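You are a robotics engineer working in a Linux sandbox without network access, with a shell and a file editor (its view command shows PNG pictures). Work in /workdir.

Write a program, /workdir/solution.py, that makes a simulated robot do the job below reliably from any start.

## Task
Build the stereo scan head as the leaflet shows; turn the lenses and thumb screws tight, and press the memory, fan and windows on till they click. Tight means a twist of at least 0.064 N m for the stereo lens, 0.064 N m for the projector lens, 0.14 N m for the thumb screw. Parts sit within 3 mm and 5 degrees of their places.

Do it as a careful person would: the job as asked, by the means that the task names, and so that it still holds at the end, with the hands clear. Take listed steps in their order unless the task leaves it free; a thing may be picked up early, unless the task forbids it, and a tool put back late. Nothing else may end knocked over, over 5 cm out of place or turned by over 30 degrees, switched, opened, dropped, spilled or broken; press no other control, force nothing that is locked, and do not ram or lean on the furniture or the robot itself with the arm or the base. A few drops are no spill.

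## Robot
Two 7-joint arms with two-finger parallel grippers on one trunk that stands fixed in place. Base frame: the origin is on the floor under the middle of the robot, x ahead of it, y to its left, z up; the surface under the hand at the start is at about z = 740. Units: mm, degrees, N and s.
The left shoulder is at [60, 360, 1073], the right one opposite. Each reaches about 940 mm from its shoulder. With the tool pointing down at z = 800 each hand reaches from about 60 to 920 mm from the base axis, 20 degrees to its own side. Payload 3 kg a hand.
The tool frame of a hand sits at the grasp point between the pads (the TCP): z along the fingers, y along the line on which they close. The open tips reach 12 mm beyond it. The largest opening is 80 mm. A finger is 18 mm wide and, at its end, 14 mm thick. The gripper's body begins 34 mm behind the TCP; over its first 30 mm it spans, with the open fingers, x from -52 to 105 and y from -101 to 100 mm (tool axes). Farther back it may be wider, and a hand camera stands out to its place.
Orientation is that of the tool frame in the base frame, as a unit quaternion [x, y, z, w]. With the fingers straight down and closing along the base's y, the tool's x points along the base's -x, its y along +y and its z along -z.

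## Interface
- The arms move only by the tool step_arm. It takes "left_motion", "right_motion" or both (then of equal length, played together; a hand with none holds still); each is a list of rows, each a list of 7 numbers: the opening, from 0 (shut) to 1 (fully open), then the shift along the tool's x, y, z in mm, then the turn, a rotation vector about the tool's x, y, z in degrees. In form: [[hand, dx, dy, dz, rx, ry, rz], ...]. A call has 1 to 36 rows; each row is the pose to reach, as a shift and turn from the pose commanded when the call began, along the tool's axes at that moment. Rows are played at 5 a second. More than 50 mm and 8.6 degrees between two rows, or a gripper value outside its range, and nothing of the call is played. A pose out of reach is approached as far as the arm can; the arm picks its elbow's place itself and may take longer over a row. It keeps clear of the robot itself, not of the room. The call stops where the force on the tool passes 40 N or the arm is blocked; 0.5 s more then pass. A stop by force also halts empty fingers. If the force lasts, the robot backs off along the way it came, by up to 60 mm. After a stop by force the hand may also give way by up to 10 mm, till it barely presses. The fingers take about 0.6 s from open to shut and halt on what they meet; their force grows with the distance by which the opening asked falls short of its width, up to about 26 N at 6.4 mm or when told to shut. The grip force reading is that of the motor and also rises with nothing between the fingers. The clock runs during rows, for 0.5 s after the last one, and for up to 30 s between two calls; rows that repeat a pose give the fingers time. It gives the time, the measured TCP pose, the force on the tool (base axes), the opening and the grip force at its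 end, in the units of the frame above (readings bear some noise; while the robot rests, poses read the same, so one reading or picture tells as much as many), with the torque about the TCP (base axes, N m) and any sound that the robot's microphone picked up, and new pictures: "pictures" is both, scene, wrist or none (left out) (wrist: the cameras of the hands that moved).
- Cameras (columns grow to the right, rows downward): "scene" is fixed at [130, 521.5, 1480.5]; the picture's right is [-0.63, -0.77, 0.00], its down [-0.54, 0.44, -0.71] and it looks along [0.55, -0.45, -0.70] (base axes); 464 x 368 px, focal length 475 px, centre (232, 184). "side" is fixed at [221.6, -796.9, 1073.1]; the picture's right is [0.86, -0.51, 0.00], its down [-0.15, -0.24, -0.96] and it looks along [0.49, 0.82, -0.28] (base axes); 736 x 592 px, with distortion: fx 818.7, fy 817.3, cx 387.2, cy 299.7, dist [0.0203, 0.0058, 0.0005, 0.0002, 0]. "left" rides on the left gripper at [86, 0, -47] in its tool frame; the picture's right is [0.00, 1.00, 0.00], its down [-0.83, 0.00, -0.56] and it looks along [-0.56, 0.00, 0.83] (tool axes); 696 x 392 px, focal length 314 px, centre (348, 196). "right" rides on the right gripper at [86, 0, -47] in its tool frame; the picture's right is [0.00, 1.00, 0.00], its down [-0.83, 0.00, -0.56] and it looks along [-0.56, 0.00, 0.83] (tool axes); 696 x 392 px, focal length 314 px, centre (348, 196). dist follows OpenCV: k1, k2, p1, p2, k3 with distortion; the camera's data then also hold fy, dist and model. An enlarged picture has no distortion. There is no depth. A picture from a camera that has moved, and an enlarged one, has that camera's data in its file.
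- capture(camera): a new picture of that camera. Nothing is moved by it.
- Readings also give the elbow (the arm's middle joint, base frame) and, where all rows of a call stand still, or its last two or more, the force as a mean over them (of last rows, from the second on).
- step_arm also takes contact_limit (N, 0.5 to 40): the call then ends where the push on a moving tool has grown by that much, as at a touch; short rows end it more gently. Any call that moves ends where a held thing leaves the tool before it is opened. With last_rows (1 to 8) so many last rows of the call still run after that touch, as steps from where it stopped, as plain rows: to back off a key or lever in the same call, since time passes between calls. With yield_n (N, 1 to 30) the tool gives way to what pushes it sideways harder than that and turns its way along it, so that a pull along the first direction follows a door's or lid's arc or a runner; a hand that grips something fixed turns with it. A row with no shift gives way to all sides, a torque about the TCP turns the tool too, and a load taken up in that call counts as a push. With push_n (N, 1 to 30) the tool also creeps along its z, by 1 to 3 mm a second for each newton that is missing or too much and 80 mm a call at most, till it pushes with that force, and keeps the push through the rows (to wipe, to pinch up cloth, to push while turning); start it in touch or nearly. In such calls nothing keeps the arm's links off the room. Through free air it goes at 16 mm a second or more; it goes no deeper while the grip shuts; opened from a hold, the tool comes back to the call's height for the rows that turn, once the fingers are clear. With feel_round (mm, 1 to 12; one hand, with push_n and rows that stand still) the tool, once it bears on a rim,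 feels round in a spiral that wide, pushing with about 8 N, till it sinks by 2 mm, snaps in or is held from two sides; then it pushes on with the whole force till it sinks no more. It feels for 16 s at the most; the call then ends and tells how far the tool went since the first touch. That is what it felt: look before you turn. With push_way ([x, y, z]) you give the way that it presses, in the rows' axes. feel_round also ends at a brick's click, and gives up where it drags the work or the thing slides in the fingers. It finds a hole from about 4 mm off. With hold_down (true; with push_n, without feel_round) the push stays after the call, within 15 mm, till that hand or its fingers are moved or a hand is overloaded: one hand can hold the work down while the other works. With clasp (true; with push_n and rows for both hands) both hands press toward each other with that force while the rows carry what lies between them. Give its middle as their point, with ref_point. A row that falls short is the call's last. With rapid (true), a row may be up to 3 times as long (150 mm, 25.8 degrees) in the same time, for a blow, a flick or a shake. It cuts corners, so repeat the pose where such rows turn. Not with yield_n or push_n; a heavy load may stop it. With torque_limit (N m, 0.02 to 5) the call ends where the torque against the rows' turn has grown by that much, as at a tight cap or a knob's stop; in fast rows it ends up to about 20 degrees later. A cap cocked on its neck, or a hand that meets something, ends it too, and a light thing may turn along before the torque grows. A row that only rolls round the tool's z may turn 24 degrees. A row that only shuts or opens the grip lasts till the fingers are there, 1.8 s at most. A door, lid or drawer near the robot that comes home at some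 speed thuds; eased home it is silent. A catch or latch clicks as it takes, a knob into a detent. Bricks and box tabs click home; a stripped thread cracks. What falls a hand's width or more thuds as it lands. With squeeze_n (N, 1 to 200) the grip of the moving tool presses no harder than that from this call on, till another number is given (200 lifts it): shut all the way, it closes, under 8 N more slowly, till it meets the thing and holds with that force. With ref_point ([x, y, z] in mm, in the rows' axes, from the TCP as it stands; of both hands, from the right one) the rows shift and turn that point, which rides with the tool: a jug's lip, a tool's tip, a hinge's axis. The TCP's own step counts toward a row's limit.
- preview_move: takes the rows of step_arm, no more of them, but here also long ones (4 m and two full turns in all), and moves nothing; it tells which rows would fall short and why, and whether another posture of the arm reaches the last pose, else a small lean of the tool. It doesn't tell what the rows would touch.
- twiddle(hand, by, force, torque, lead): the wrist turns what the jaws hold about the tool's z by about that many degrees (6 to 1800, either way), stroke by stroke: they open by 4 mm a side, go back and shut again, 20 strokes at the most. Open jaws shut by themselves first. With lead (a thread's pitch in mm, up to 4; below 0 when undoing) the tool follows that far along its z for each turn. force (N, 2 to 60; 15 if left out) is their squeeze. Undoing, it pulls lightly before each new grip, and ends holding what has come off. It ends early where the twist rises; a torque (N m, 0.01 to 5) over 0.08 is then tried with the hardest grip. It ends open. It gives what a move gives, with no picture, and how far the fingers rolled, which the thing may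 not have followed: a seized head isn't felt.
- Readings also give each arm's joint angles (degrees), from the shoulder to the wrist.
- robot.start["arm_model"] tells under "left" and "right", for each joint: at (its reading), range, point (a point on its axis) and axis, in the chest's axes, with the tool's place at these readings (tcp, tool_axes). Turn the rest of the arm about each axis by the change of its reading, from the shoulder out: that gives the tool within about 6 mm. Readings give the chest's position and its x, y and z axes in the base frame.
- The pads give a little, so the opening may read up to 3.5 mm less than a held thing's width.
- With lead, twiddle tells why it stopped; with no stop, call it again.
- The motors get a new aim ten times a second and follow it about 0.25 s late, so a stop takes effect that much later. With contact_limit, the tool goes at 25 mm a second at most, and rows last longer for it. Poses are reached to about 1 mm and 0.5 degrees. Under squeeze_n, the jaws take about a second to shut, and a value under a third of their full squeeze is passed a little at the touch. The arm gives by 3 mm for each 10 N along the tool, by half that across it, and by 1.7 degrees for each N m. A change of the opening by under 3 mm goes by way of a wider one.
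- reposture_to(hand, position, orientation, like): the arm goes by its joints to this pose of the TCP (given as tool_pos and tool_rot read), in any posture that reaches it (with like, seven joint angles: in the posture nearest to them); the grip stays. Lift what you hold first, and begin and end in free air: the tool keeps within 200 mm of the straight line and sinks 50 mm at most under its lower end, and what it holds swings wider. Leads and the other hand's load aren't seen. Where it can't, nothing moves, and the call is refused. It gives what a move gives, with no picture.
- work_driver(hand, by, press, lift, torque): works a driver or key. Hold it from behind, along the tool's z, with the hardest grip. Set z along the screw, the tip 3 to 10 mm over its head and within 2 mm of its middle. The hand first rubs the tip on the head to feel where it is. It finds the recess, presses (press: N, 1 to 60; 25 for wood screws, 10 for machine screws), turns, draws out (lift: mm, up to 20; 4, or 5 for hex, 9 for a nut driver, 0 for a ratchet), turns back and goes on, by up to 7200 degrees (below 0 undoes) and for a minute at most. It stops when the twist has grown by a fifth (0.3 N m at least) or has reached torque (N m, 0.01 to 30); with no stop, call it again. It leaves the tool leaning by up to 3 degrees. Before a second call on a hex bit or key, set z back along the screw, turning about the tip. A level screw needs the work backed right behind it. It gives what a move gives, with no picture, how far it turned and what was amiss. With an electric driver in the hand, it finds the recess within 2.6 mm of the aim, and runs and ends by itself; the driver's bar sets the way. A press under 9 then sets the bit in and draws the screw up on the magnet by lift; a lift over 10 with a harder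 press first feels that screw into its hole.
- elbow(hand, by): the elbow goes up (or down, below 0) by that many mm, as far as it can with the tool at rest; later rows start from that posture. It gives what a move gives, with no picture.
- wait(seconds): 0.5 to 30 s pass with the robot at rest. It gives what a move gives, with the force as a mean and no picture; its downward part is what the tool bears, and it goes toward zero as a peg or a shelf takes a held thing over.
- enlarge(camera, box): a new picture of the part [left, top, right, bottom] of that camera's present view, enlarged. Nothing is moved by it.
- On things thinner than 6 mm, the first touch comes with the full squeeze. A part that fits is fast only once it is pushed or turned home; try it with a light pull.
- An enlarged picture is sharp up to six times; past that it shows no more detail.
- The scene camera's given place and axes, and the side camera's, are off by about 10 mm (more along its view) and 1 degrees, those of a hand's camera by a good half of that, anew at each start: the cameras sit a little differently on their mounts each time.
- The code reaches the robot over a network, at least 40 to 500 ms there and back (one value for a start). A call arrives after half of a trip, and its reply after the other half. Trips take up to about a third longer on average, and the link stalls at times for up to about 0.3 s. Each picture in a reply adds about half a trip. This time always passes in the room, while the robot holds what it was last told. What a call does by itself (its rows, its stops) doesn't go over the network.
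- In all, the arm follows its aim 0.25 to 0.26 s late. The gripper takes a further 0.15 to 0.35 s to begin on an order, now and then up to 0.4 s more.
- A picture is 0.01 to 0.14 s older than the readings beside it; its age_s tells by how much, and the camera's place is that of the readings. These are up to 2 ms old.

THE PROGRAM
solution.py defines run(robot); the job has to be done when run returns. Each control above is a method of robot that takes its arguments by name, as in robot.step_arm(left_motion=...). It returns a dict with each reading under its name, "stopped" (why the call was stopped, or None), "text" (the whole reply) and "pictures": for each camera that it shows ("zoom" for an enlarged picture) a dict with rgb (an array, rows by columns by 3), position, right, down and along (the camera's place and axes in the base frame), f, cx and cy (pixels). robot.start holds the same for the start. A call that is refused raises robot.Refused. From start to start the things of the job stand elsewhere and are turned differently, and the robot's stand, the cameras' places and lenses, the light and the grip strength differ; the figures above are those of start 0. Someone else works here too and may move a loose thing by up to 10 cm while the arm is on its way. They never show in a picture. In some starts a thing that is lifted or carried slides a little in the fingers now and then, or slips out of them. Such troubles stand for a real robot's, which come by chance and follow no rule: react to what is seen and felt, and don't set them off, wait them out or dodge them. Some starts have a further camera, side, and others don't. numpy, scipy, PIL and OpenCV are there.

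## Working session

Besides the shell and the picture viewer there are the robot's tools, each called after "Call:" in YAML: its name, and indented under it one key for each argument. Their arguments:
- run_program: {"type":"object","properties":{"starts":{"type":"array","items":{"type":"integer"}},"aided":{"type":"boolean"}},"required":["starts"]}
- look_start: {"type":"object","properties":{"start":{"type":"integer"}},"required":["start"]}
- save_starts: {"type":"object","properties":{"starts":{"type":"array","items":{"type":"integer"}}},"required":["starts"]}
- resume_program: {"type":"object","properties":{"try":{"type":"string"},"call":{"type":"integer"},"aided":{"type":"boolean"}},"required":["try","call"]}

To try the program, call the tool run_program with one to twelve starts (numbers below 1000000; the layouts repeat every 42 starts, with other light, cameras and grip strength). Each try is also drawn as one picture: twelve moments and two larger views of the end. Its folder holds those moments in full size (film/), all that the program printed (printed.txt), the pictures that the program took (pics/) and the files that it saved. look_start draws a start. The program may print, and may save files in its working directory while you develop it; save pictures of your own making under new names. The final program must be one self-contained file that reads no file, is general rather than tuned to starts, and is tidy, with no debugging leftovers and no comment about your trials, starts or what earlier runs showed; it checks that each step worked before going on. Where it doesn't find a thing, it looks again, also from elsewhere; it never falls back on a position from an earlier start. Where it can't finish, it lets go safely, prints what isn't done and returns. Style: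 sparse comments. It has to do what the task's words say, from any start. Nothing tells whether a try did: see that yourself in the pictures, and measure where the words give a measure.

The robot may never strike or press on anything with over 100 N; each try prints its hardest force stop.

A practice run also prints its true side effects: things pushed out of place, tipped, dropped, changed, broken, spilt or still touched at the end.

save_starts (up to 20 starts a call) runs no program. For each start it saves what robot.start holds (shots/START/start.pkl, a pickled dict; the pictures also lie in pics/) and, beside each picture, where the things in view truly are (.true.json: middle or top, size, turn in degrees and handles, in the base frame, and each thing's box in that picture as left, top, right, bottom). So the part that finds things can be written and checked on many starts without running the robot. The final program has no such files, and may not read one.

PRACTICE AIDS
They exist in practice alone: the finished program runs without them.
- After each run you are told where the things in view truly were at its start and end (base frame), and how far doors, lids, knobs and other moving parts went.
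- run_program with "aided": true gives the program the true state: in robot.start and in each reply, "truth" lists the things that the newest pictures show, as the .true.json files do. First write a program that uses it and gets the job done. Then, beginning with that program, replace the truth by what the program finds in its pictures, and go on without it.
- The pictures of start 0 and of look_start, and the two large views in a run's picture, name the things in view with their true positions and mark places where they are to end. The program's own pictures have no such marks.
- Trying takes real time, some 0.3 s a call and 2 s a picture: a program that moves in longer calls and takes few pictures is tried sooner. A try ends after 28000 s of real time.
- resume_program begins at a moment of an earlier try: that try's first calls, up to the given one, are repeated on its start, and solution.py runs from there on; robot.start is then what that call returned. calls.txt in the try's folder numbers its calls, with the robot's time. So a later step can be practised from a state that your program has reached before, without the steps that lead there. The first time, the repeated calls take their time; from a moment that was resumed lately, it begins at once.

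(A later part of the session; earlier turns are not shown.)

```bash
cd /workdir; cat src/e_x_rescue.py; cat src/e_plan.py
```

```text
# ---------------------------------------------------------------- planning for a thing that has fallen over

@functools.lru_cache(None)
def fine_surface(kind):
    return surface(kind.solids, min(1.5, kind.radius / 12))


def frame_of(y, z):
    T = np.eye(4)
    T[:3, 1:3] = np.c_[unit(y), unit(z - (z @ unit(y)) * unit(y))]
    T[:3, 0] = np.cross(T[:3, 1], T[:3, 2])
    return T


def pinch(points, normals, x, z):
    """Shuts the pads on points in the tool's axes, with the TCP at x, z: the cost, the middle along y and the width."""
    dx, y, dz = (points - [x, 0, z]).T
    between = (np.abs(dx) < 10.5) & (dz < 13)
    under = between & (dz > -7)
    if not under.any() or dz.min() < -30:
        return None
    low, high = y[under].min(), y[under].max()
    sure = under & (np.abs(dx) < 8) & (dz > -5) & (dz < 11.2)
    touch = [np.c_[dx, dz][sure & (np.abs(y - side) < 0.3) & (k * normals[:, 1] > 0.95)] for k, side in ((-1, low), (1, high))]
    if not (len(touch[0]) and len(touch[1])) or high - low > 66 or np.abs(y[between] - (low + high) / 2).max() > (high - low) / 2 + 3:
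        return None
    start, end = np.maximum(*(t.min(0) for t in touch)), np.minimum(*(t.max(0) for t in touch))
    extent = np.linalg.norm(end - start)
    if (end - start).min() < -0.5 or extent < 3:
        return None
    return max(0, 12 - extent) ** 2 / 25 + max(0, start[1] - 5) ** 2 / 6, (low + high) / 2, high - low


def pinches(kind, T):
    """Ways to grip the thing as it lies, as plans without an arm."""
    (points, normals), up = fine_surface(kind), T[2, :3]
    axes = [k * np.eye(3)[i] for k in (-1, 1) for i in ((2,) if kind.round else (0, 1, 2))]
    if kind.round:
        axes += [pose(yaw=yaw)[:3, 1] for yaw in range(0, 360, 30)]
    floor = (points @ up).min()
    for y in (y for y in axes if abs(y @ up) < 0.5):
        for lean in range(-60, 61, 10):
            R = frame_of(y, -up) @ turn([0, lean, 0])
            local, facing, rise = points @ R[:3, :3], normals @ R[:3, :3], up @ R[:3, :3]
            middle, half = (local.max(0) + local.min(0)) / 2, np.ptp(local, axis=0) / 2
            for x in middle[0] + np.linspace(-1, 1, 7) * (half[0] + 1):
                lowest = (floor - rise[0] * x - rise[1] * middle[1] + 9 * abs(rise[0])) / rise[2] - 12
                for z in lowest + np.array([0.3, 2, 4.5, 7.5, 11, 15, 20, 27, 36]) / rise[2]:
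                    found = pinch(local, facing, x, z)
                    if found:
                        cost = found[0] + abs(lean) / 40 + 4 * abs(y @ up) + abs(x - middle[0]) / 30
                        yield Plan(cost, grasp=R @ pose(x, found[1], z), width=round(found[2], 1))


def scoops(kind, T):
    """Loose grips across the thing's middle from any side, good only for moving it."""
    points = apply(T, fine_surface(kind)[0])
    for yaw, lean, share in patch(range(0, 360, 15), range(-60, 61, 10), (0.1, 0.35)):
        level = points[:, 2].min() + share * np.ptp(points[:, 2]) + 9 * (math.cos(math.radians(lean)) + abs(math.sin(math.radians(lean))))
        H = hand_pose((*points.mean(0)[:2], level), yaw, lean) @ pose(z=-3)
        x, y, z = apply(inv(H), points).T
        across = y[(np.abs(x) < 10.5) & (z < 13)]
        if z.min() > -30 and len(across) and np.ptp(across) < 66:
            yield Plan(abs(lean) / 40 + np.ptp(across) / 8, grasp=inv(T) @ H @ pose(y=(across.min() + across.max()) / 2), width=round(np.ptp(across)), loose=True)


def awkward(arm, hands):
    """An extra cost for leaning poses near the ends of the wrist's ranges."""
    return np.array([max(0, abs(arm.wrist_turn(H)) - 125) / 8 + 60 * max(0, arm.forearm(H)[2] - 0.85) for H in hands])


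def pickups(arm, T, ways, obstacles):
    """Those of the ways that this arm can take without touching anything, the cheapest first."""
    found = []
    for width in {round(w.width) for w in ways}:
        some = [w for w in ways if round(w.width) == width]
        for margin, penalty in MARGINS:
            hands, opening = [T @ w.grasp for w in some], width + 2 * margin
            cost = stance_cost(arm, hands, opening, obstacles, 0.1) + awkward(arm, hands) + penalty
            for back in (8, 20):
                able = np.flatnonzero(np.isfinite(cost))
                cost[able] += 0.2 * stance_cost(arm, [backed(hands[i], back) for i in able], opening, obstacles)
            found += [w._replace(cost=w.cost + c, arm=arm, margin=margin) for w, c in zip(some, cost) if c < np.inf]
            some = [w for w, c in zip(some, cost) if c > 4]
    return sorted(found, key=lambda w: w.cost)


def lying_flat(kind, T):
    """The nearest attitude in which the thing lies on one of its faces; if it is round, with its y level."""
    up = T[2, :3]
    if kind.round:
        T = T @ pose(yaw=math.degrees(math.atan2(up[1], up[0])))
        up = T[2, :3]
    faces = [k * axis for axis in np.eye(3) for k in (-1, 1)]
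    if kind is SCREW:
        faces[-1] = np.array([0.875, 0, 0.485])
    face = T[:3, :3] @ max(faces, key=lambda f: f @ up)
    return turn(unit(np.cross(face, [0, 0, 1])) * math.degrees(math.acos(min(face[2], 1.0)))) @ T


def settled(kind, T):
    """The pose as seen, made exact where the thing lies flat, and on the table, the chassis or the cover."""
    half, flat = pose(z=kind.height / 2), lying_flat(kind, T)
    if kind.round:
        T = T @ pose(yaw=math.degrees(math.atan2(T[2, 1], T[2, 0])))
    if np.linalg.norm(rotvec_of(flat @ inv(T))) < 4.5:
        T = pose(*((T @ half)[:3, 3] - (flat @ half)[:3, 3])) @ flat
    lowest = T[2, 3] if tilt_of(T) < 0.1 else apply(T, kind.skin)[:, 2].min()
    gap = min(lowest - TABLE - np.array([0, 16, 73, 89]), key=abs)
    return raised(T, -gap) if abs(gap) < 2 or lowest < TABLE else T


def resting(kind, T, spot):
    """The pose T moved so that the thing touches the table, with its middle over the spot."""
    points = apply(T, kind.skin)
    return pose(*(spot[:2, 3] - points.mean(0)[:2]), TABLE - points[:, 2].min()) @ T


def set_down(kind, way, attitude, spot, obstacles):
    """The way, with the thing let go at the spot in that attitude at some yaw, or so near it that it settles there."""
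    down = (attitude @ way.grasp)[:3, 2]
    lean, size = 180 - tilt_of(attitude @ way.grasp), np.ptp(apply(attitude, kind.skin), axis=0)
    slack = min(20, 0.6 * math.degrees(math.atan2(size[:2].min(), size[2])))
    best = NO_PLAN
    for tip in (t for t in np.linspace(0, slack, 3) if t <= lean < 60 + t):
        tipped = turn(tip * unit(np.cross(down, [0, 0, -1]))) @ attitude
        goals = [resting(kind, pose(yaw=yaw_of(spot) + yaw) @ tipped, spot) for yaw in range(0, 360, 360 if kind is COVER else 30)]
        hands = [T @ way.grasp for T in goals]
        cost = way.cost + tip / 5 + stance_cost(way.arm, hands, way.width + 10, obstacles, 1) + awkward(way.arm, hands)
        best = cheapest([best, way._replace(cost=cost.min(), goal=goals[cost.argmin()])])
    return best


def fit_in(way, goal, period, obstacles):
    """The way, with the thing taken straight to its goal."""
    goals = [goal @ pose(yaw=yaw) for yaw in range(0, 360, period or 15)]
    hands = [T @ way.grasp for T in goals]
    if tilt_of(hands[0]) < 142:
        return NO_PLAN
    cost = way.cost + (180 - tilt_of(hands[0])) / 12 + stance_cost(way.arm, hands, way.width + 6, obstacles)
    return way._replace(cost=cost.min(), goal=goals[cost.argmin()])


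def top_grasps(kind):
    low, top = kind.grip[1:3]
    return [Plan(abs(pitch) / 10 + max(0, 12 - (top - tips)) ** 2 / 18, grasp=G, width=grip_width(kind, yaw))
            for yaw in range(0, 360, 30 if kind.round else 90) if grip_width(kind, yaw)
            for pitch in (0, -15, 15, -30, 30) for tips in np.arange(low, top - 5, 2.0)
            for G in [grasp_pose(kind, yaw, tips, pitch)] if clears(kind, G)]


def hands_apart(way, other):
    """The room between two hands on one thing, while the second comes and the first goes."""
    D, room = inv(way.grasp) @ other.grasp, np.inf
    for back in (0, 5, 14, 35, 80):
        for still, moving, T in ((way, other, D), (other, way, inv(D))):
            if room > 0:
                room = min(room, signed_distance(hand_solids(still.width), apply(T, hand_skin(moving.width + 7) - [0, 0, back])).min())
    return room


def meeting(kind, way, other, obstacles):
    """The cost and the thing's pose at which two hands, one from each side, can both hold it."""
    a, b = way.grasp[:3, 2], other.grasp[:3, 2]
    base = inv(frame_of(way.arm.sign * (b - a), a + b + 0.01 * way.grasp[:3, 0])) @ pose(z=-kind.height / 2)
    turns = [turn([roll, 0, 0]) @ turn([0, angle, 0]) @ base for roll in (0, -20, 20) for angle in range(0, 360, 20)]
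    turns = [T for T in turns if max((T @ w.grasp)[2, 2] for w in (way, other)) < 0.2]
    best = np.inf, None
    for level in range(860, 1001, 35) if turns else ():
        poses = [pose(x, 0, level) @ T for x in (540, 600) for T in turns]
        cost = (level - 860) / 70
        for w, back in ((way, 0), (way, 70), (other, 0), (other, 90)):
            hands = [T @ w.grasp @ pose(z=-back) for T in poses]
            cost = cost + stance_cost(w.arm, hands, 80, obstacles, 20) + awkward(w.arm, hands)
        best = min(best, (cost.min(), poses[cost.argmin()]), key=lambda b: b[0])
    return best


def handover(kind, ways, takers, obstacles, bound):
    """The cheapest of the ways, under the bound, from which the other hand can take the thing from its top."""
    pairs = []
    for way in ways[:150]:
        fitting = []
        for other in takers:
            if way.cost + other.cost < bound and other.arm is not way.arm and way.grasp[:3, 2] @ other.grasp[:3, 2] < 0.2 and len(fitting) < 6:
                room = hands_apart(way, other)
                if room > 0.8:
                    fitting.append((way.cost + other.cost + 8 * math.exp(-room / 2.5), way, other))
        pairs += fitting
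    best = NO_PLAN
    for tries, (cost, way, other) in enumerate(sorted(pairs, key=lambda p: p[0])[:200:4]):
        if cost + 2 > min(bound, best.cost) or best.arm and tries > 10:
            break
        extra, at = meeting(kind, way, other, obstacles)
        best = cheapest([best, way._replace(cost=cost + extra, goal=at, handover=other._replace(margin=3.5))])
    return best


def rescue(kind, T, arms, goal, spot, obstacles, relay=True):
    """A plan that rights the thing lying at T: with one hand, by a handover, or by way of a freer place. A thing
    that cannot stand goes straight to its goal."""
    def finish(way):
        return fit_in(way, goal, kind.period, obstacles) if kind in RACKED else set_down(kind, way, np.eye(4), spot, obstacles)

    def first(ways, then):
        best = NO_PLAN
        for way in ways:
            best = cheapest([best, then(way)]) if way.cost + 1 < best.cost else best
        return best

    def possible(ways):
        return sorted((w for arm in arms for w in pickups(arm, T, ways, obstacles)), key=lambda w: w.cost)

    def moved(way, there):
        return way._replace(goal=there, cost=way.cost + stance_cost(way.arm, [there @ way.grasp], way.width + 10, obstacles, -1.5)[0])

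    ways = possible(list(pinches(kind, T)))
    best = first(ways, finish)
    if kind is COVER:
        return best
    if best.cost > 9:
        takers = sorted((finish(w._replace(arm=arm)) for w in top_grasps(kind) for arm in arms), key=lambda w: w.cost)
        best = cheapest([best, handover(kind, ways, takers, obstacles, best.cost)])
    if relay and ways and best.cost > ways[0].cost + 14:
        for yaw in (0, 90, 180, 270):
            there = resting(kind, pose(yaw=yaw) @ lying_flat(kind, T), spot)
            way = first(ways[:40], lambda w: moved(w, there))
            if way.cost < best.cost:
                onward = rescue(kind, there, arms, goal, spot, obstacles, False).cost
                best = cheapest([best, way._replace(cost=onward + way.cost / 2 + 4)])
    if relay and not best.arm:
        poses = [resting(kind, pose(yaw=yaw) @ T, spot) for yaw in range(0, 360, 45)]
        best = first(possible(list(scoops(kind, T))), lambda w: cheapest(moved(w, there) for there in poses))
    return best
# ---------------------------------------------------------------- planning

BODY = np.concatenate([patch(np.linspace(-32, 32, 8), np.linspace(-101, 101, 25), [-34]),
                       patch([-32, 32], np.linspace(-101, 101, 25), [-60]),
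                       patch([-52, -42], np.linspace(-32, 32, 8), [-55]), patch([42, 52, 62], [-6, 6], [-52]),
                       patch(np.linspace(70, 102, 5), np.linspace(-20, 20, 5), [-35]), patch([108], [-20, 0, 20], [-58, -75]),
                       patch([-52], [-32, 0, 32], [-90]), patch([-32, 32], np.linspace(-101, 101, 9), [-100])]
                      + [outline(ring(50, z), z, 25)[0][0] for z in (-125, -160)])
WRIST = 65 * unit(patch([-1, 0, 1], [-1, 0, 1], [-0.7]))
PITCHES = sorted(range(-35, 36, 5), key=abs)
STROKE = 120  # degrees that the wrist turns a thread at a time
MARGINS = ((7, 0), (3.5, 1.5), (2, 4))  # room beside each pad before it closes, and what that costs


@functools.lru_cache(None)
def hand_skin(width):
    """Points on the underside of the gripper's body, the camera and the fingers, in the tool frame."""
    half, parts = width / 2, [BODY]
    for k in (-1, 1):
        parts += [patch([-9, 0, 9], k * (half + np.array([0, 7, 14])), [12, 3]),
                  patch([-10, 0, 10], k * (half + np.array([2, 10, 18])), [-8]),
                  patch([-10.5, 0, 10.5], k * (half + np.array([4, 15, 26])), [-20])]
    return np.concatenate(parts)


def hand_solids(width):
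    half = width / 2
    fingers = [s for k in (-1, 1) for s in (box(18, 14, -6, 12, 0, k * (half + 7)), box(21, 22, -34, -6, 0, k * (half + 15)))]
    return fingers + [box(64, 202, -100, -34), box(20, 64, -90, -55, -42), box(40, 12, -70, -52, 52), box(38, 40, -75, -35, 89), rod(50, -260, -100)]


class Thing:
    def __init__(self, kind, T):
        self.kind, self.T = kind, T
        self.stood = None  # its last place on the table

    @property
    def stands(self):
        return tilt_of(self.T) < 1

    @property
    def middle(self):
        return apply(self.T, [0, 0, self.kind.height / 2])

    def covers(self, point):
        x, y, _ = apply(inv(self.T), point)
        return any(abs(x - s[1]) < s[3] + 3 and abs(y - s[2]) < s[4] + 3 for s in self.kind.solids)


class Obstacles:
    """Things, the table and the slanting leaflet. What stands upright counts as solid down to the table."""

    def __init__(self, things, leaflet=None):
        self.leaflet, self.bodies = leaflet, []
        for thing in things:
            solids, skin = thing.kind.solids, apply(thing.T, thing.kind.skin)
            if tilt_of(thing.T) < 5:
                solids = [(*s[:5], TABLE - 50 - thing.T[2, 3], s[6]) for s in solids]
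            self.bodies.append((inv(thing.T), solids, skin.min(0) - [25, 25, np.inf], skin.max(0) + 25))

    def clearance(self, points):
        """The least distance of each set of points (the last but one axis) from any obstacle."""
        least = points[..., 2] - TABLE
        if self.leaflet is not None:
            q = apply(inv(self.leaflet), points)
            least = np.minimum(least, np.maximum(q[..., 2], np.abs(q[..., 0]) - 215) - 4)
        flat, gaps = points.reshape(-1, 3), least.ravel()
        low, high = flat.min(0), flat.max(0)
        for frame, solids, start, end in self.bodies:
            if (low < end).all() and (high > start).all():
                near = np.flatnonzero(((flat > start) & (flat < end)).all(1))
                gaps[near] = np.minimum(gaps[near], signed_distance(solids, apply(frame, flat[near])))
        return gaps.reshape(least.shape).min(-1)


def grasp_pose(kind, yaw, tips, pitch):
    """The hand in the part's frame, with the pads' lowest corner at the level `tips`."""
    x, _, top = kind.grip[:3]
    middle = (tips + min(top, tips + 18)) / 2
    G = hand_pose((x, 0, middle), yaw, pitch)
    level = tips + 12 * math.cos(math.radians(pitch)) + 9 * abs(math.sin(math.radians(pitch)))
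    return G @ pose(z=(level - middle) / G[2, 2])


def backed(H, by):
    """The hand drawn up by so much, without shifting across its pads."""
    return pose(*by * unit([0, 0, 1] - H[2, 1] * H[:3, 1])) @ H


def clears(kind, G):
    """Whether the gripper's body and the camera stay off the part itself."""
    return Obstacles([Thing(kind, pose(z=TABLE))]).clearance(apply(raised(G, TABLE), BODY)) > 3


def grip_width(kind, yaw):
    return kind.grip[3] if yaw % 180 < 45 else kind.grip[4]


def stance_cost(arm, hands, width, obstacles, least=0.4):
    """What it costs to have the hand at each of these poses with that opening."""
    cost = np.array([abs(arm.wrist_turn(H)) / 150 + 3 / arm.spare_reach(H) if arm.reaches(H) else np.inf for H in hands])
    able = np.isfinite(cost)
    if able.any():
        skin = hand_skin(width)
        room = obstacles.clearance(np.array([np.r_[apply(H, skin), arm.wrist(H) + WRIST] for H in np.array(hands)[able]]))
        cost[able] += np.where(room > least, 8 * np.exp(-room / 2.5), np.inf)
    return cost


Plan = collections.namedtuple('Plan', 'cost arm grasp goal width margin handover loose', defaults=(None,) * 7)
NO_PLAN = Plan(np.inf)


def cheapest(plans):
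    return min(plans, key=lambda p: p.cost, default=NO_PLAN)


def plan(arm, kind, start, goal, obstacles, pitches=PITCHES):
    """The cheapest grasp that serves both at `start` and at `goal`. For a part with no front the goal's yaw is chosen."""
    low, top = kind.grip[1:3]
    yaws = [y for y in range(0, 360, 15 if kind.round else 90) if grip_width(kind, y)]
    best = NO_PLAN
    for pitch in pitches:
        for tips in np.arange(low, max(top - 6.5, low) + 0.1, 2.0):
            fixed = abs(pitch) / 6 + max(0, 14 - (top - tips)) ** 2 / 25
            for width in {grip_width(kind, yaw) for yaw in yaws}:
                if fixed >= best.cost:
                    continue
                ways = [grasp_pose(kind, yaw, tips, pitch) for yaw in yaws if grip_width(kind, yaw) == width]
                ways = [G for G in ways if clears(kind, G)]
                put = stance_cost(arm, [goal @ G for G in ways], width + 6, obstacles)
                for margin, penalty in MARGINS:
                    if not ways or fixed + penalty + put.min() >= best.cost:
                        continue
                    take = stance_cost(arm, [start @ G for G in ways], min(width + 2 * margin, 80), obstacles)
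                    total = take[:, None] + put + fixed + penalty
                    if kind.period:
                        total[~np.eye(len(ways), dtype=bool)] = np.inf
                    i, j = np.unravel_index(total.argmin(), total.shape)
                    if total[i, j] < best.cost:
                        best = Plan(total[i, j], arm, ways[i], goal @ ways[j] @ inv(ways[i]), width, margin)
    return best


def plan_strokes(arm, kind, T, tips, obstacles):
    """An upright grasp from which the open fingers can turn by a whole stroke without touching anything."""
    grasps = [grasp_pose(kind, yaw, tips, 0) for yaw in range(0, 360, 15)]
    cost = stance_cost(arm, [T @ G for G in grasps], kind.grip[3] + 16, obstacles)
    cost = np.max([np.roll(cost, k) for k in range(STROKE // 15 + 1)], axis=0)
    return cheapest([NO_PLAN, Plan(cost.min(), arm, grasps[cost.argmin()], T, kind.grip[3], 7)])


def plan_stretch(arm, start, obstacles):
    """A grasp for a cover beyond upright reach: off its middle, or with the hand rolled across its top."""
    best = NO_PLAN
    for u in (0, 30, 60):
        for roll in range(0, 21, 2):
            fixed = u / 40 + roll / 3
            if fixed < best.cost:
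                rolled = pose(-arm.sign * u, 0, 63) @ turn([roll, 0, 0]) @ pose(z=-63)
                grasps = [rolled @ grasp_pose(COVER, yaw, tips, pitch) for yaw in (0, 180) for pitch in PITCHES for tips in (52, 56)]
                grasps = [G for G in grasps if clears(COVER, G)]
                cost = stance_cost(arm, [start @ G for G in grasps], 76, obstacles) + fixed
                if cost.min() < best.cost:
                    best = Plan(cost.min(), arm, grasps[cost.argmin()], None, 58 + roll / 5, 8)
    return best
```

```bash
cd /workdir; cat src/a_head.py src/d_arm.py
```

```text
"""Builds the stereo scan head.

Every thing is found by fitting a 3D edge model to the hand cameras' pictures; the same fit calibrates the
cameras and measures how a part sits in the fingers. Poses are 4x4 matrices, in mm.
"""
import collections
import contextlib
import copy
import functools
import math
import re

import cv2
import numpy as np
from scipy.spatial.transform import Rotation

TABLE = 740.0


# ---------------------------------------------------------------- poses

def unit(v):
    return v / np.maximum(np.linalg.norm(v, axis=-1, keepdims=True), 1e-9)


def turn(rotvec):
    T = np.eye(4)
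    T[:3, :3] = Rotation.from_rotvec(rotvec, degrees=True).as_matrix()
    return T


def pose(x=0.0, y=0.0, z=0.0, yaw=0.0):
    T = turn([0, 0, yaw])
    T[:3, 3] = x, y, z
    return T


def raised(T, height):
    return pose(z=height) @ T


def distance(A, B):
    return math.hypot(*(A[:2, 3] - B[:2, 3]))


def inv(T):
    return np.linalg.inv(T)


def apply(T, points):
    return np.asarray(points, float) @ T[:3, :3].T + T[:3, 3]


def rotvec_of(T):
    return Rotation.from_matrix(T[:3, :3]).as_rotvec(degrees=True)


def yaw_of(T):
    return math.degrees(math.atan2(T[1, 0], T[0, 0]))


def tilt_of(T):
    return math.degrees(math.acos(np.clip(T[2, 2], -1, 1)))


def wrap(angle, period=360.0):
    return (angle + period / 2) % period - period / 2


def upright(T, z):
    return pose(*T[:2, 3], z, yaw_of(T))


def patch(xs, ys, zs):
    return np.stack(np.meshgrid(xs, ys, zs), -1).reshape(-1, 3).astype(float)


def nudge(T, step):
    """T shifted and turned (radians) along its own axes."""
    D = turn(np.degrees(step[3:6]))
    D[:3, 3] = step[:3]
    return T @ D


# ---------------------------------------------------------------- arms

DOWN = turn([0, 180, 0])
CAMERA_AT = np.array([86.0, 0.0, -48.0])
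CAMERA_WAY = np.array([-0.563, 0.0, 0.827])


def hand_pose(position, yaw, pitch=0.0):
    """Fingers down. At yaw 0 the camera is on the robot's side; pitch swings the tips away from the camera."""
    return pose(*position, yaw) @ turn([0, -pitch, 0]) @ DOWN


def lean_and_yaw(T):
    """Splits a hand's orientation into a lean (rotation vector) after a turn about the vertical."""
    up = -T[:3, 2]
    lean = unit(np.array([-up[1], up[0], 0])) * math.degrees(math.acos(np.clip(up[2], -1, 1)))
    return lean, yaw_of(turn(-lean) @ T @ DOWN)


def finger_solids(width):
    half = width / 2
    return [s for k in (-1, 1) for s in (box(20, 15, -10, 11, 0, k * (half + 7)), box(22, 22, -40, -10, 0, k * (half + 17)))]


class Trouble(Exception):
    pass


class Lost(Trouble):
    """A thing is not where it was thought to be."""


class Missing(Lost):
    """A thing has gone before it was touched."""


class Stuck(Lost):
    """The thing in the fingers is fast to something."""


class Regrip(Trouble):
    """The held thing has to be set down and taken anew."""


class Arm:
    """Tracks the commanded pose (`aim`), about which the measured one (`at`) scatters, and the thing it holds."""

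    def __init__(self, robot, side):
        self.robot, self.side = robot, side
        self.sign = 1 if side == 'left' else -1
        self.shoulder = np.array([60.0, 360.0 * self.sign, 1073.0])
        self.mount = np.zeros(7)
        self.held = self.hold = self.seen = self.held_width = None
        self.clicked = False
        self.read(robot.start)
        self.opening = self.width
        self.resync()

    def read(self, reply):
        self.reply = reply
        self.at = np.eye(4)
        self.at[:3, :3] = Rotation.from_quat(reply[self.side + '_tool_rot']).as_matrix()
        self.at[:3, 3] = reply[self.side + '_tool_pos']
        self.width = reply[self.side + '_width']
        self.force = np.array(reply[self.side + '_wrist_force'], float)
        self.clicked |= 'snap' in reply.get('text', '')
        if self.held:
            self.held.T = self.at @ self.hold

    def resync(self):
        give = self.force @ self.at[:3, :3] * [0.15, 0.15, 0.3] * (np.linalg.norm(self.force) > 2)
        self.aim, self.doubt = self.at @ pose(*-give), np.array([4.0, 0.1])

    def forearm(self, T):
        """The way that the forearm points with the elbow up, along the tool's axes."""
        x, y, z = T[:3, 3] - 207 * T[:3, 2] - self.shoulder
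        span = min(max(math.hypot(x, y, z) - 70, 100), 719)
        dip = math.acos((393 ** 2 + span ** 2 - 327 ** 2) / (786 * span)) - math.atan2(z, math.hypot(x, y)) - 0.21
        return unit(np.array([x, y, -math.hypot(x, y) * math.tan(min(dip, 1.4))])) @ T[:3, :3]

    def wrist_turn(self, T):
        """How far the last joint is from the middle of its range at T, in degrees."""
        x, y, _ = self.forearm(T)
        return wrap(self.sign * math.degrees(math.atan2(-y, -x)) + 48)

    def wrist(self, T):
        return apply(T, [*-88 * unit(self.forearm(T)[:2]), -207])

    def spare_reach(self, T):
        offset = T[:3, 3] - 207 * T[:3, 2] - self.shoulder
        along = offset @ T[:3, 2]
        return 717 - math.hypot(math.sqrt(offset @ offset - along ** 2) - 88, along)

    def reaches(self, T, spare=6):
        return self.spare_reach(T) > spare and abs(self.wrist_turn(T)) < 160 and T[1, 3] * self.sign > -230

    def lifted(self, T, level):
        """The pose raised to the level, or as near to it as the arm reaches."""
        higher = (raised(T, by) for by in np.arange(level - T[2, 3], 0, -10))
        return next((H for H in higher if self.spare_reach(H) > min(4, self.spare_reach(T))), T)

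    def between(self, A, B, speed):
        (lean_a, yaw_a), (lean_b, yaw_b) = lean_and_yaw(A), lean_and_yaw(B)
        spin = self.sign * (self.wrist_turn(B) - self.wrist_turn(A))
        spin += wrap(yaw_b - yaw_a - spin)
        angle = abs(spin) + np.linalg.norm(lean_b - lean_a)
        n = max(1, math.ceil(np.linalg.norm(B[:3, 3] - A[:3, 3]) / speed), math.ceil(angle / 8))
        path = []
        for t in np.arange(1, n + 1) / n:
            T = turn(lean_a + t * (lean_b - lean_a)) @ pose(yaw=yaw_a + t * spin) @ DOWN
            T[:3, 3] = A[:3, 3] + t * (B[:3, 3] - A[:3, 3])
            path.append(T)
        return path

    def play(self, path, opening=None, **options):
        """One call through the poses of `path`. Tells whether it ran to its end."""
        self.opening = self.opening if opening is None else float(np.clip(opening, 0, 80))
        steps = [inv(self.aim) @ T for T in path]
        rows = [[min(1.0, self.opening / 80)] + [float(x) for x in (*D[:3, 3], *rotvec_of(D))] for D in steps]
        self.read(self.robot.step_arm(**{self.side + '_motion': rows}, **options))
        whole = not self.reply['stopped'] and 'out of reach' not in self.reply['text']
        if self.held and (self.width < 0.3 * self.held_width or 'left the tool' in str(self.reply['stopped'])):
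            self.resync()
            name, self.held = self.held.kind.name, None
            raise Lost(f'the {name} has left the fingers')
        error = inv(path[-1]) @ self.at
        if not whole or {'push_n', 'yield_n'} & set(options) or np.linalg.norm(error[:3, 3]) > 9:
            self.resync()
            return whole
        strides = np.linalg.norm(np.diff([self.aim[:3, 3]] + [T[:3, 3] for T in path], axis=0), axis=1)
        self.aim = path[-1].copy()
        if strides.sum() > 0.4 and np.linalg.norm(self.force) < 4.5:
            scatter = np.array([0.45 ** 2 + (0.04 * strides[-5:].max()) ** 2, 0.12 ** 2])
            self.doubt += [strides.sum() ** 2 * math.radians(1) ** 2 * self.doubt[1] + 0.005, 0.0005]
            gain = self.doubt / (self.doubt + scatter)
            self.aim = nudge(self.aim, np.r_[gain[0] * error[:3, 3], gain[1] * np.radians(rotvec_of(error))])
            self.doubt *= 1 - gain
        return True

    def move(self, *legs, speed=40.0, opening=None, **options):
        """Goes through poses; a leg may also be (pose, mm per row)."""
        path, last = [], self.aim
        for leg in legs:
            goal, stride = leg if isinstance(leg, tuple) else (leg, speed)
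            if not np.allclose(goal, last, atol=1e-6):
                path += self.between(last, goal, stride)
            last = goal
        path += [last] * 2
        while path:
            n = 1
            while n < min(36, len(path)) and np.linalg.norm(rotvec_of(inv(self.aim) @ path[n])) < 160:
                n += 1
            if not self.play(path[:n], opening, **options):
                return False
            path = path[n:]
        return True

    def wound(self):
        joints = self.reply[self.side + '_joint angles']
        return abs(joints[0]) > 75 or abs(joints[2]) > 55

    def unwind(self):
        """Back to the elbow-up posture; the hand has to be in free air."""
        offset = self.at[:3, 3] - self.shoulder
        like = [-self.sign * math.degrees(math.atan2(offset[1], offset[0])), 0, 0, 120, 0, 60, float(self.wrist_turn(self.at)) - 48]
        with contextlib.suppress(self.robot.Refused):
            self.read(self.robot.reposture_to(hand=self.side, position=[float(x) for x in self.at[:3, 3]], like=like,
                                              orientation=[float(x) for x in Rotation.from_matrix(self.at[:3, :3]).as_quat()]))
            self.resync()

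    def home_in(self, goal, within=0.35):
        """Small corrections till the measured place is right, the height aside."""
        for attempt in range(12):
            miss = goal[:3, 3] - self.at[:3, 3]
            if math.hypot(*miss[:2]) < within * (1 + attempt / 10) and abs(miss[2]) < 0.9:
                return
            self.play([raised(goal, 0.5)] + [goal] * 3)

    def grip(self, opening, **options):
        self.play([self.aim] * 3, opening, **options)

    def take(self, thing, hold):
        self.held, self.hold, self.held_width = thing, hold, self.width
        thing.T = self.at @ hold

    def lift(self, by):
        """Straight up with the held thing, unless more than its weight comes along."""
        start = self.aim
        self.move((raised(start, by), 5), contact_limit=10)
        if self.reply['stopped'] or self.force[2] < (-6 if self.held.kind is COVER else -3.2):
            self.move((start, 5), contact_limit=10)
            raise Stuck(f'the {self.held.kind.name} is stuck')

    def slid(self, drop):
        down = inv(self.at) @ raised(self.at, -drop)
        self.seen = down @ self.seen
        self.take(self.held, down @ self.hold)

    def let_go(self, margin=3.5):
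        self.held = None
        self.grip(self.width + 1 + 2 * margin)

    def twiddle(self, by, force, torque, lead):
        """Turns what is between the fingers. Tells the twist at which that has stopped, if it has."""
        self.held = None
        self.read(self.robot.twiddle(hand=self.side, by=by, force=force, torque=torque, lead=lead))
        self.resync()
        self.opening = self.width
        why = self.reply['stopped'] or ''
        felt = re.search(r'at about ([\d.]+) N m', why)
        return torque if 'torque asked for' in why else float(felt[1]) if felt else 0.0

    def press(self, force, rows=8, rock=0.0, **options):
        """Pushes straight down, rocking by so many degrees about the vertical."""
        way, here = [float(x) for x in -self.aim[2, :3]], pose(*self.aim[:3, 3])
        turns = rock * np.sin(2 * np.pi * np.minimum(np.arange(1, rows + 1) / 16, 1))
        return self.play([here @ pose(yaw=a) @ inv(here) @ self.aim for a in turns], push_n=force, push_way=way, **options)

    def look(self, target=None, radius=0.0):
        """A picture; enlarged round `target` where that is in view."""
        picture = None
        if target is not None:
            camera = nudge(self.at @ pose(*CAMERA_AT) @ turn([0, -34.25, 0]) @ pose(yaw=90), self.mount)
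            x, y, depth = apply(inv(camera), target)
            half = max(radius * 314 / max(depth, 1), 33)
            if half < 170:
                u = np.clip(348 + 314 * x / depth, half * 1.775, 696 - half * 1.775)
                v = np.clip(196 + 314 * y / depth, half, 392 - half)
                frame = [u - half * 1.775, v - half, u + half * 1.775, v + half]
                picture = self.robot.enlarge(camera=self.side, box=[round(float(k)) for k in frame])['pictures']['zoom']
        picture = picture or self.robot.capture(camera=self.side)['pictures'][self.side]
        return View(dict(picture, position=apply(self.at, CAMERA_AT)), self.mount, [(self.at, finger_solids(self.width))])
```

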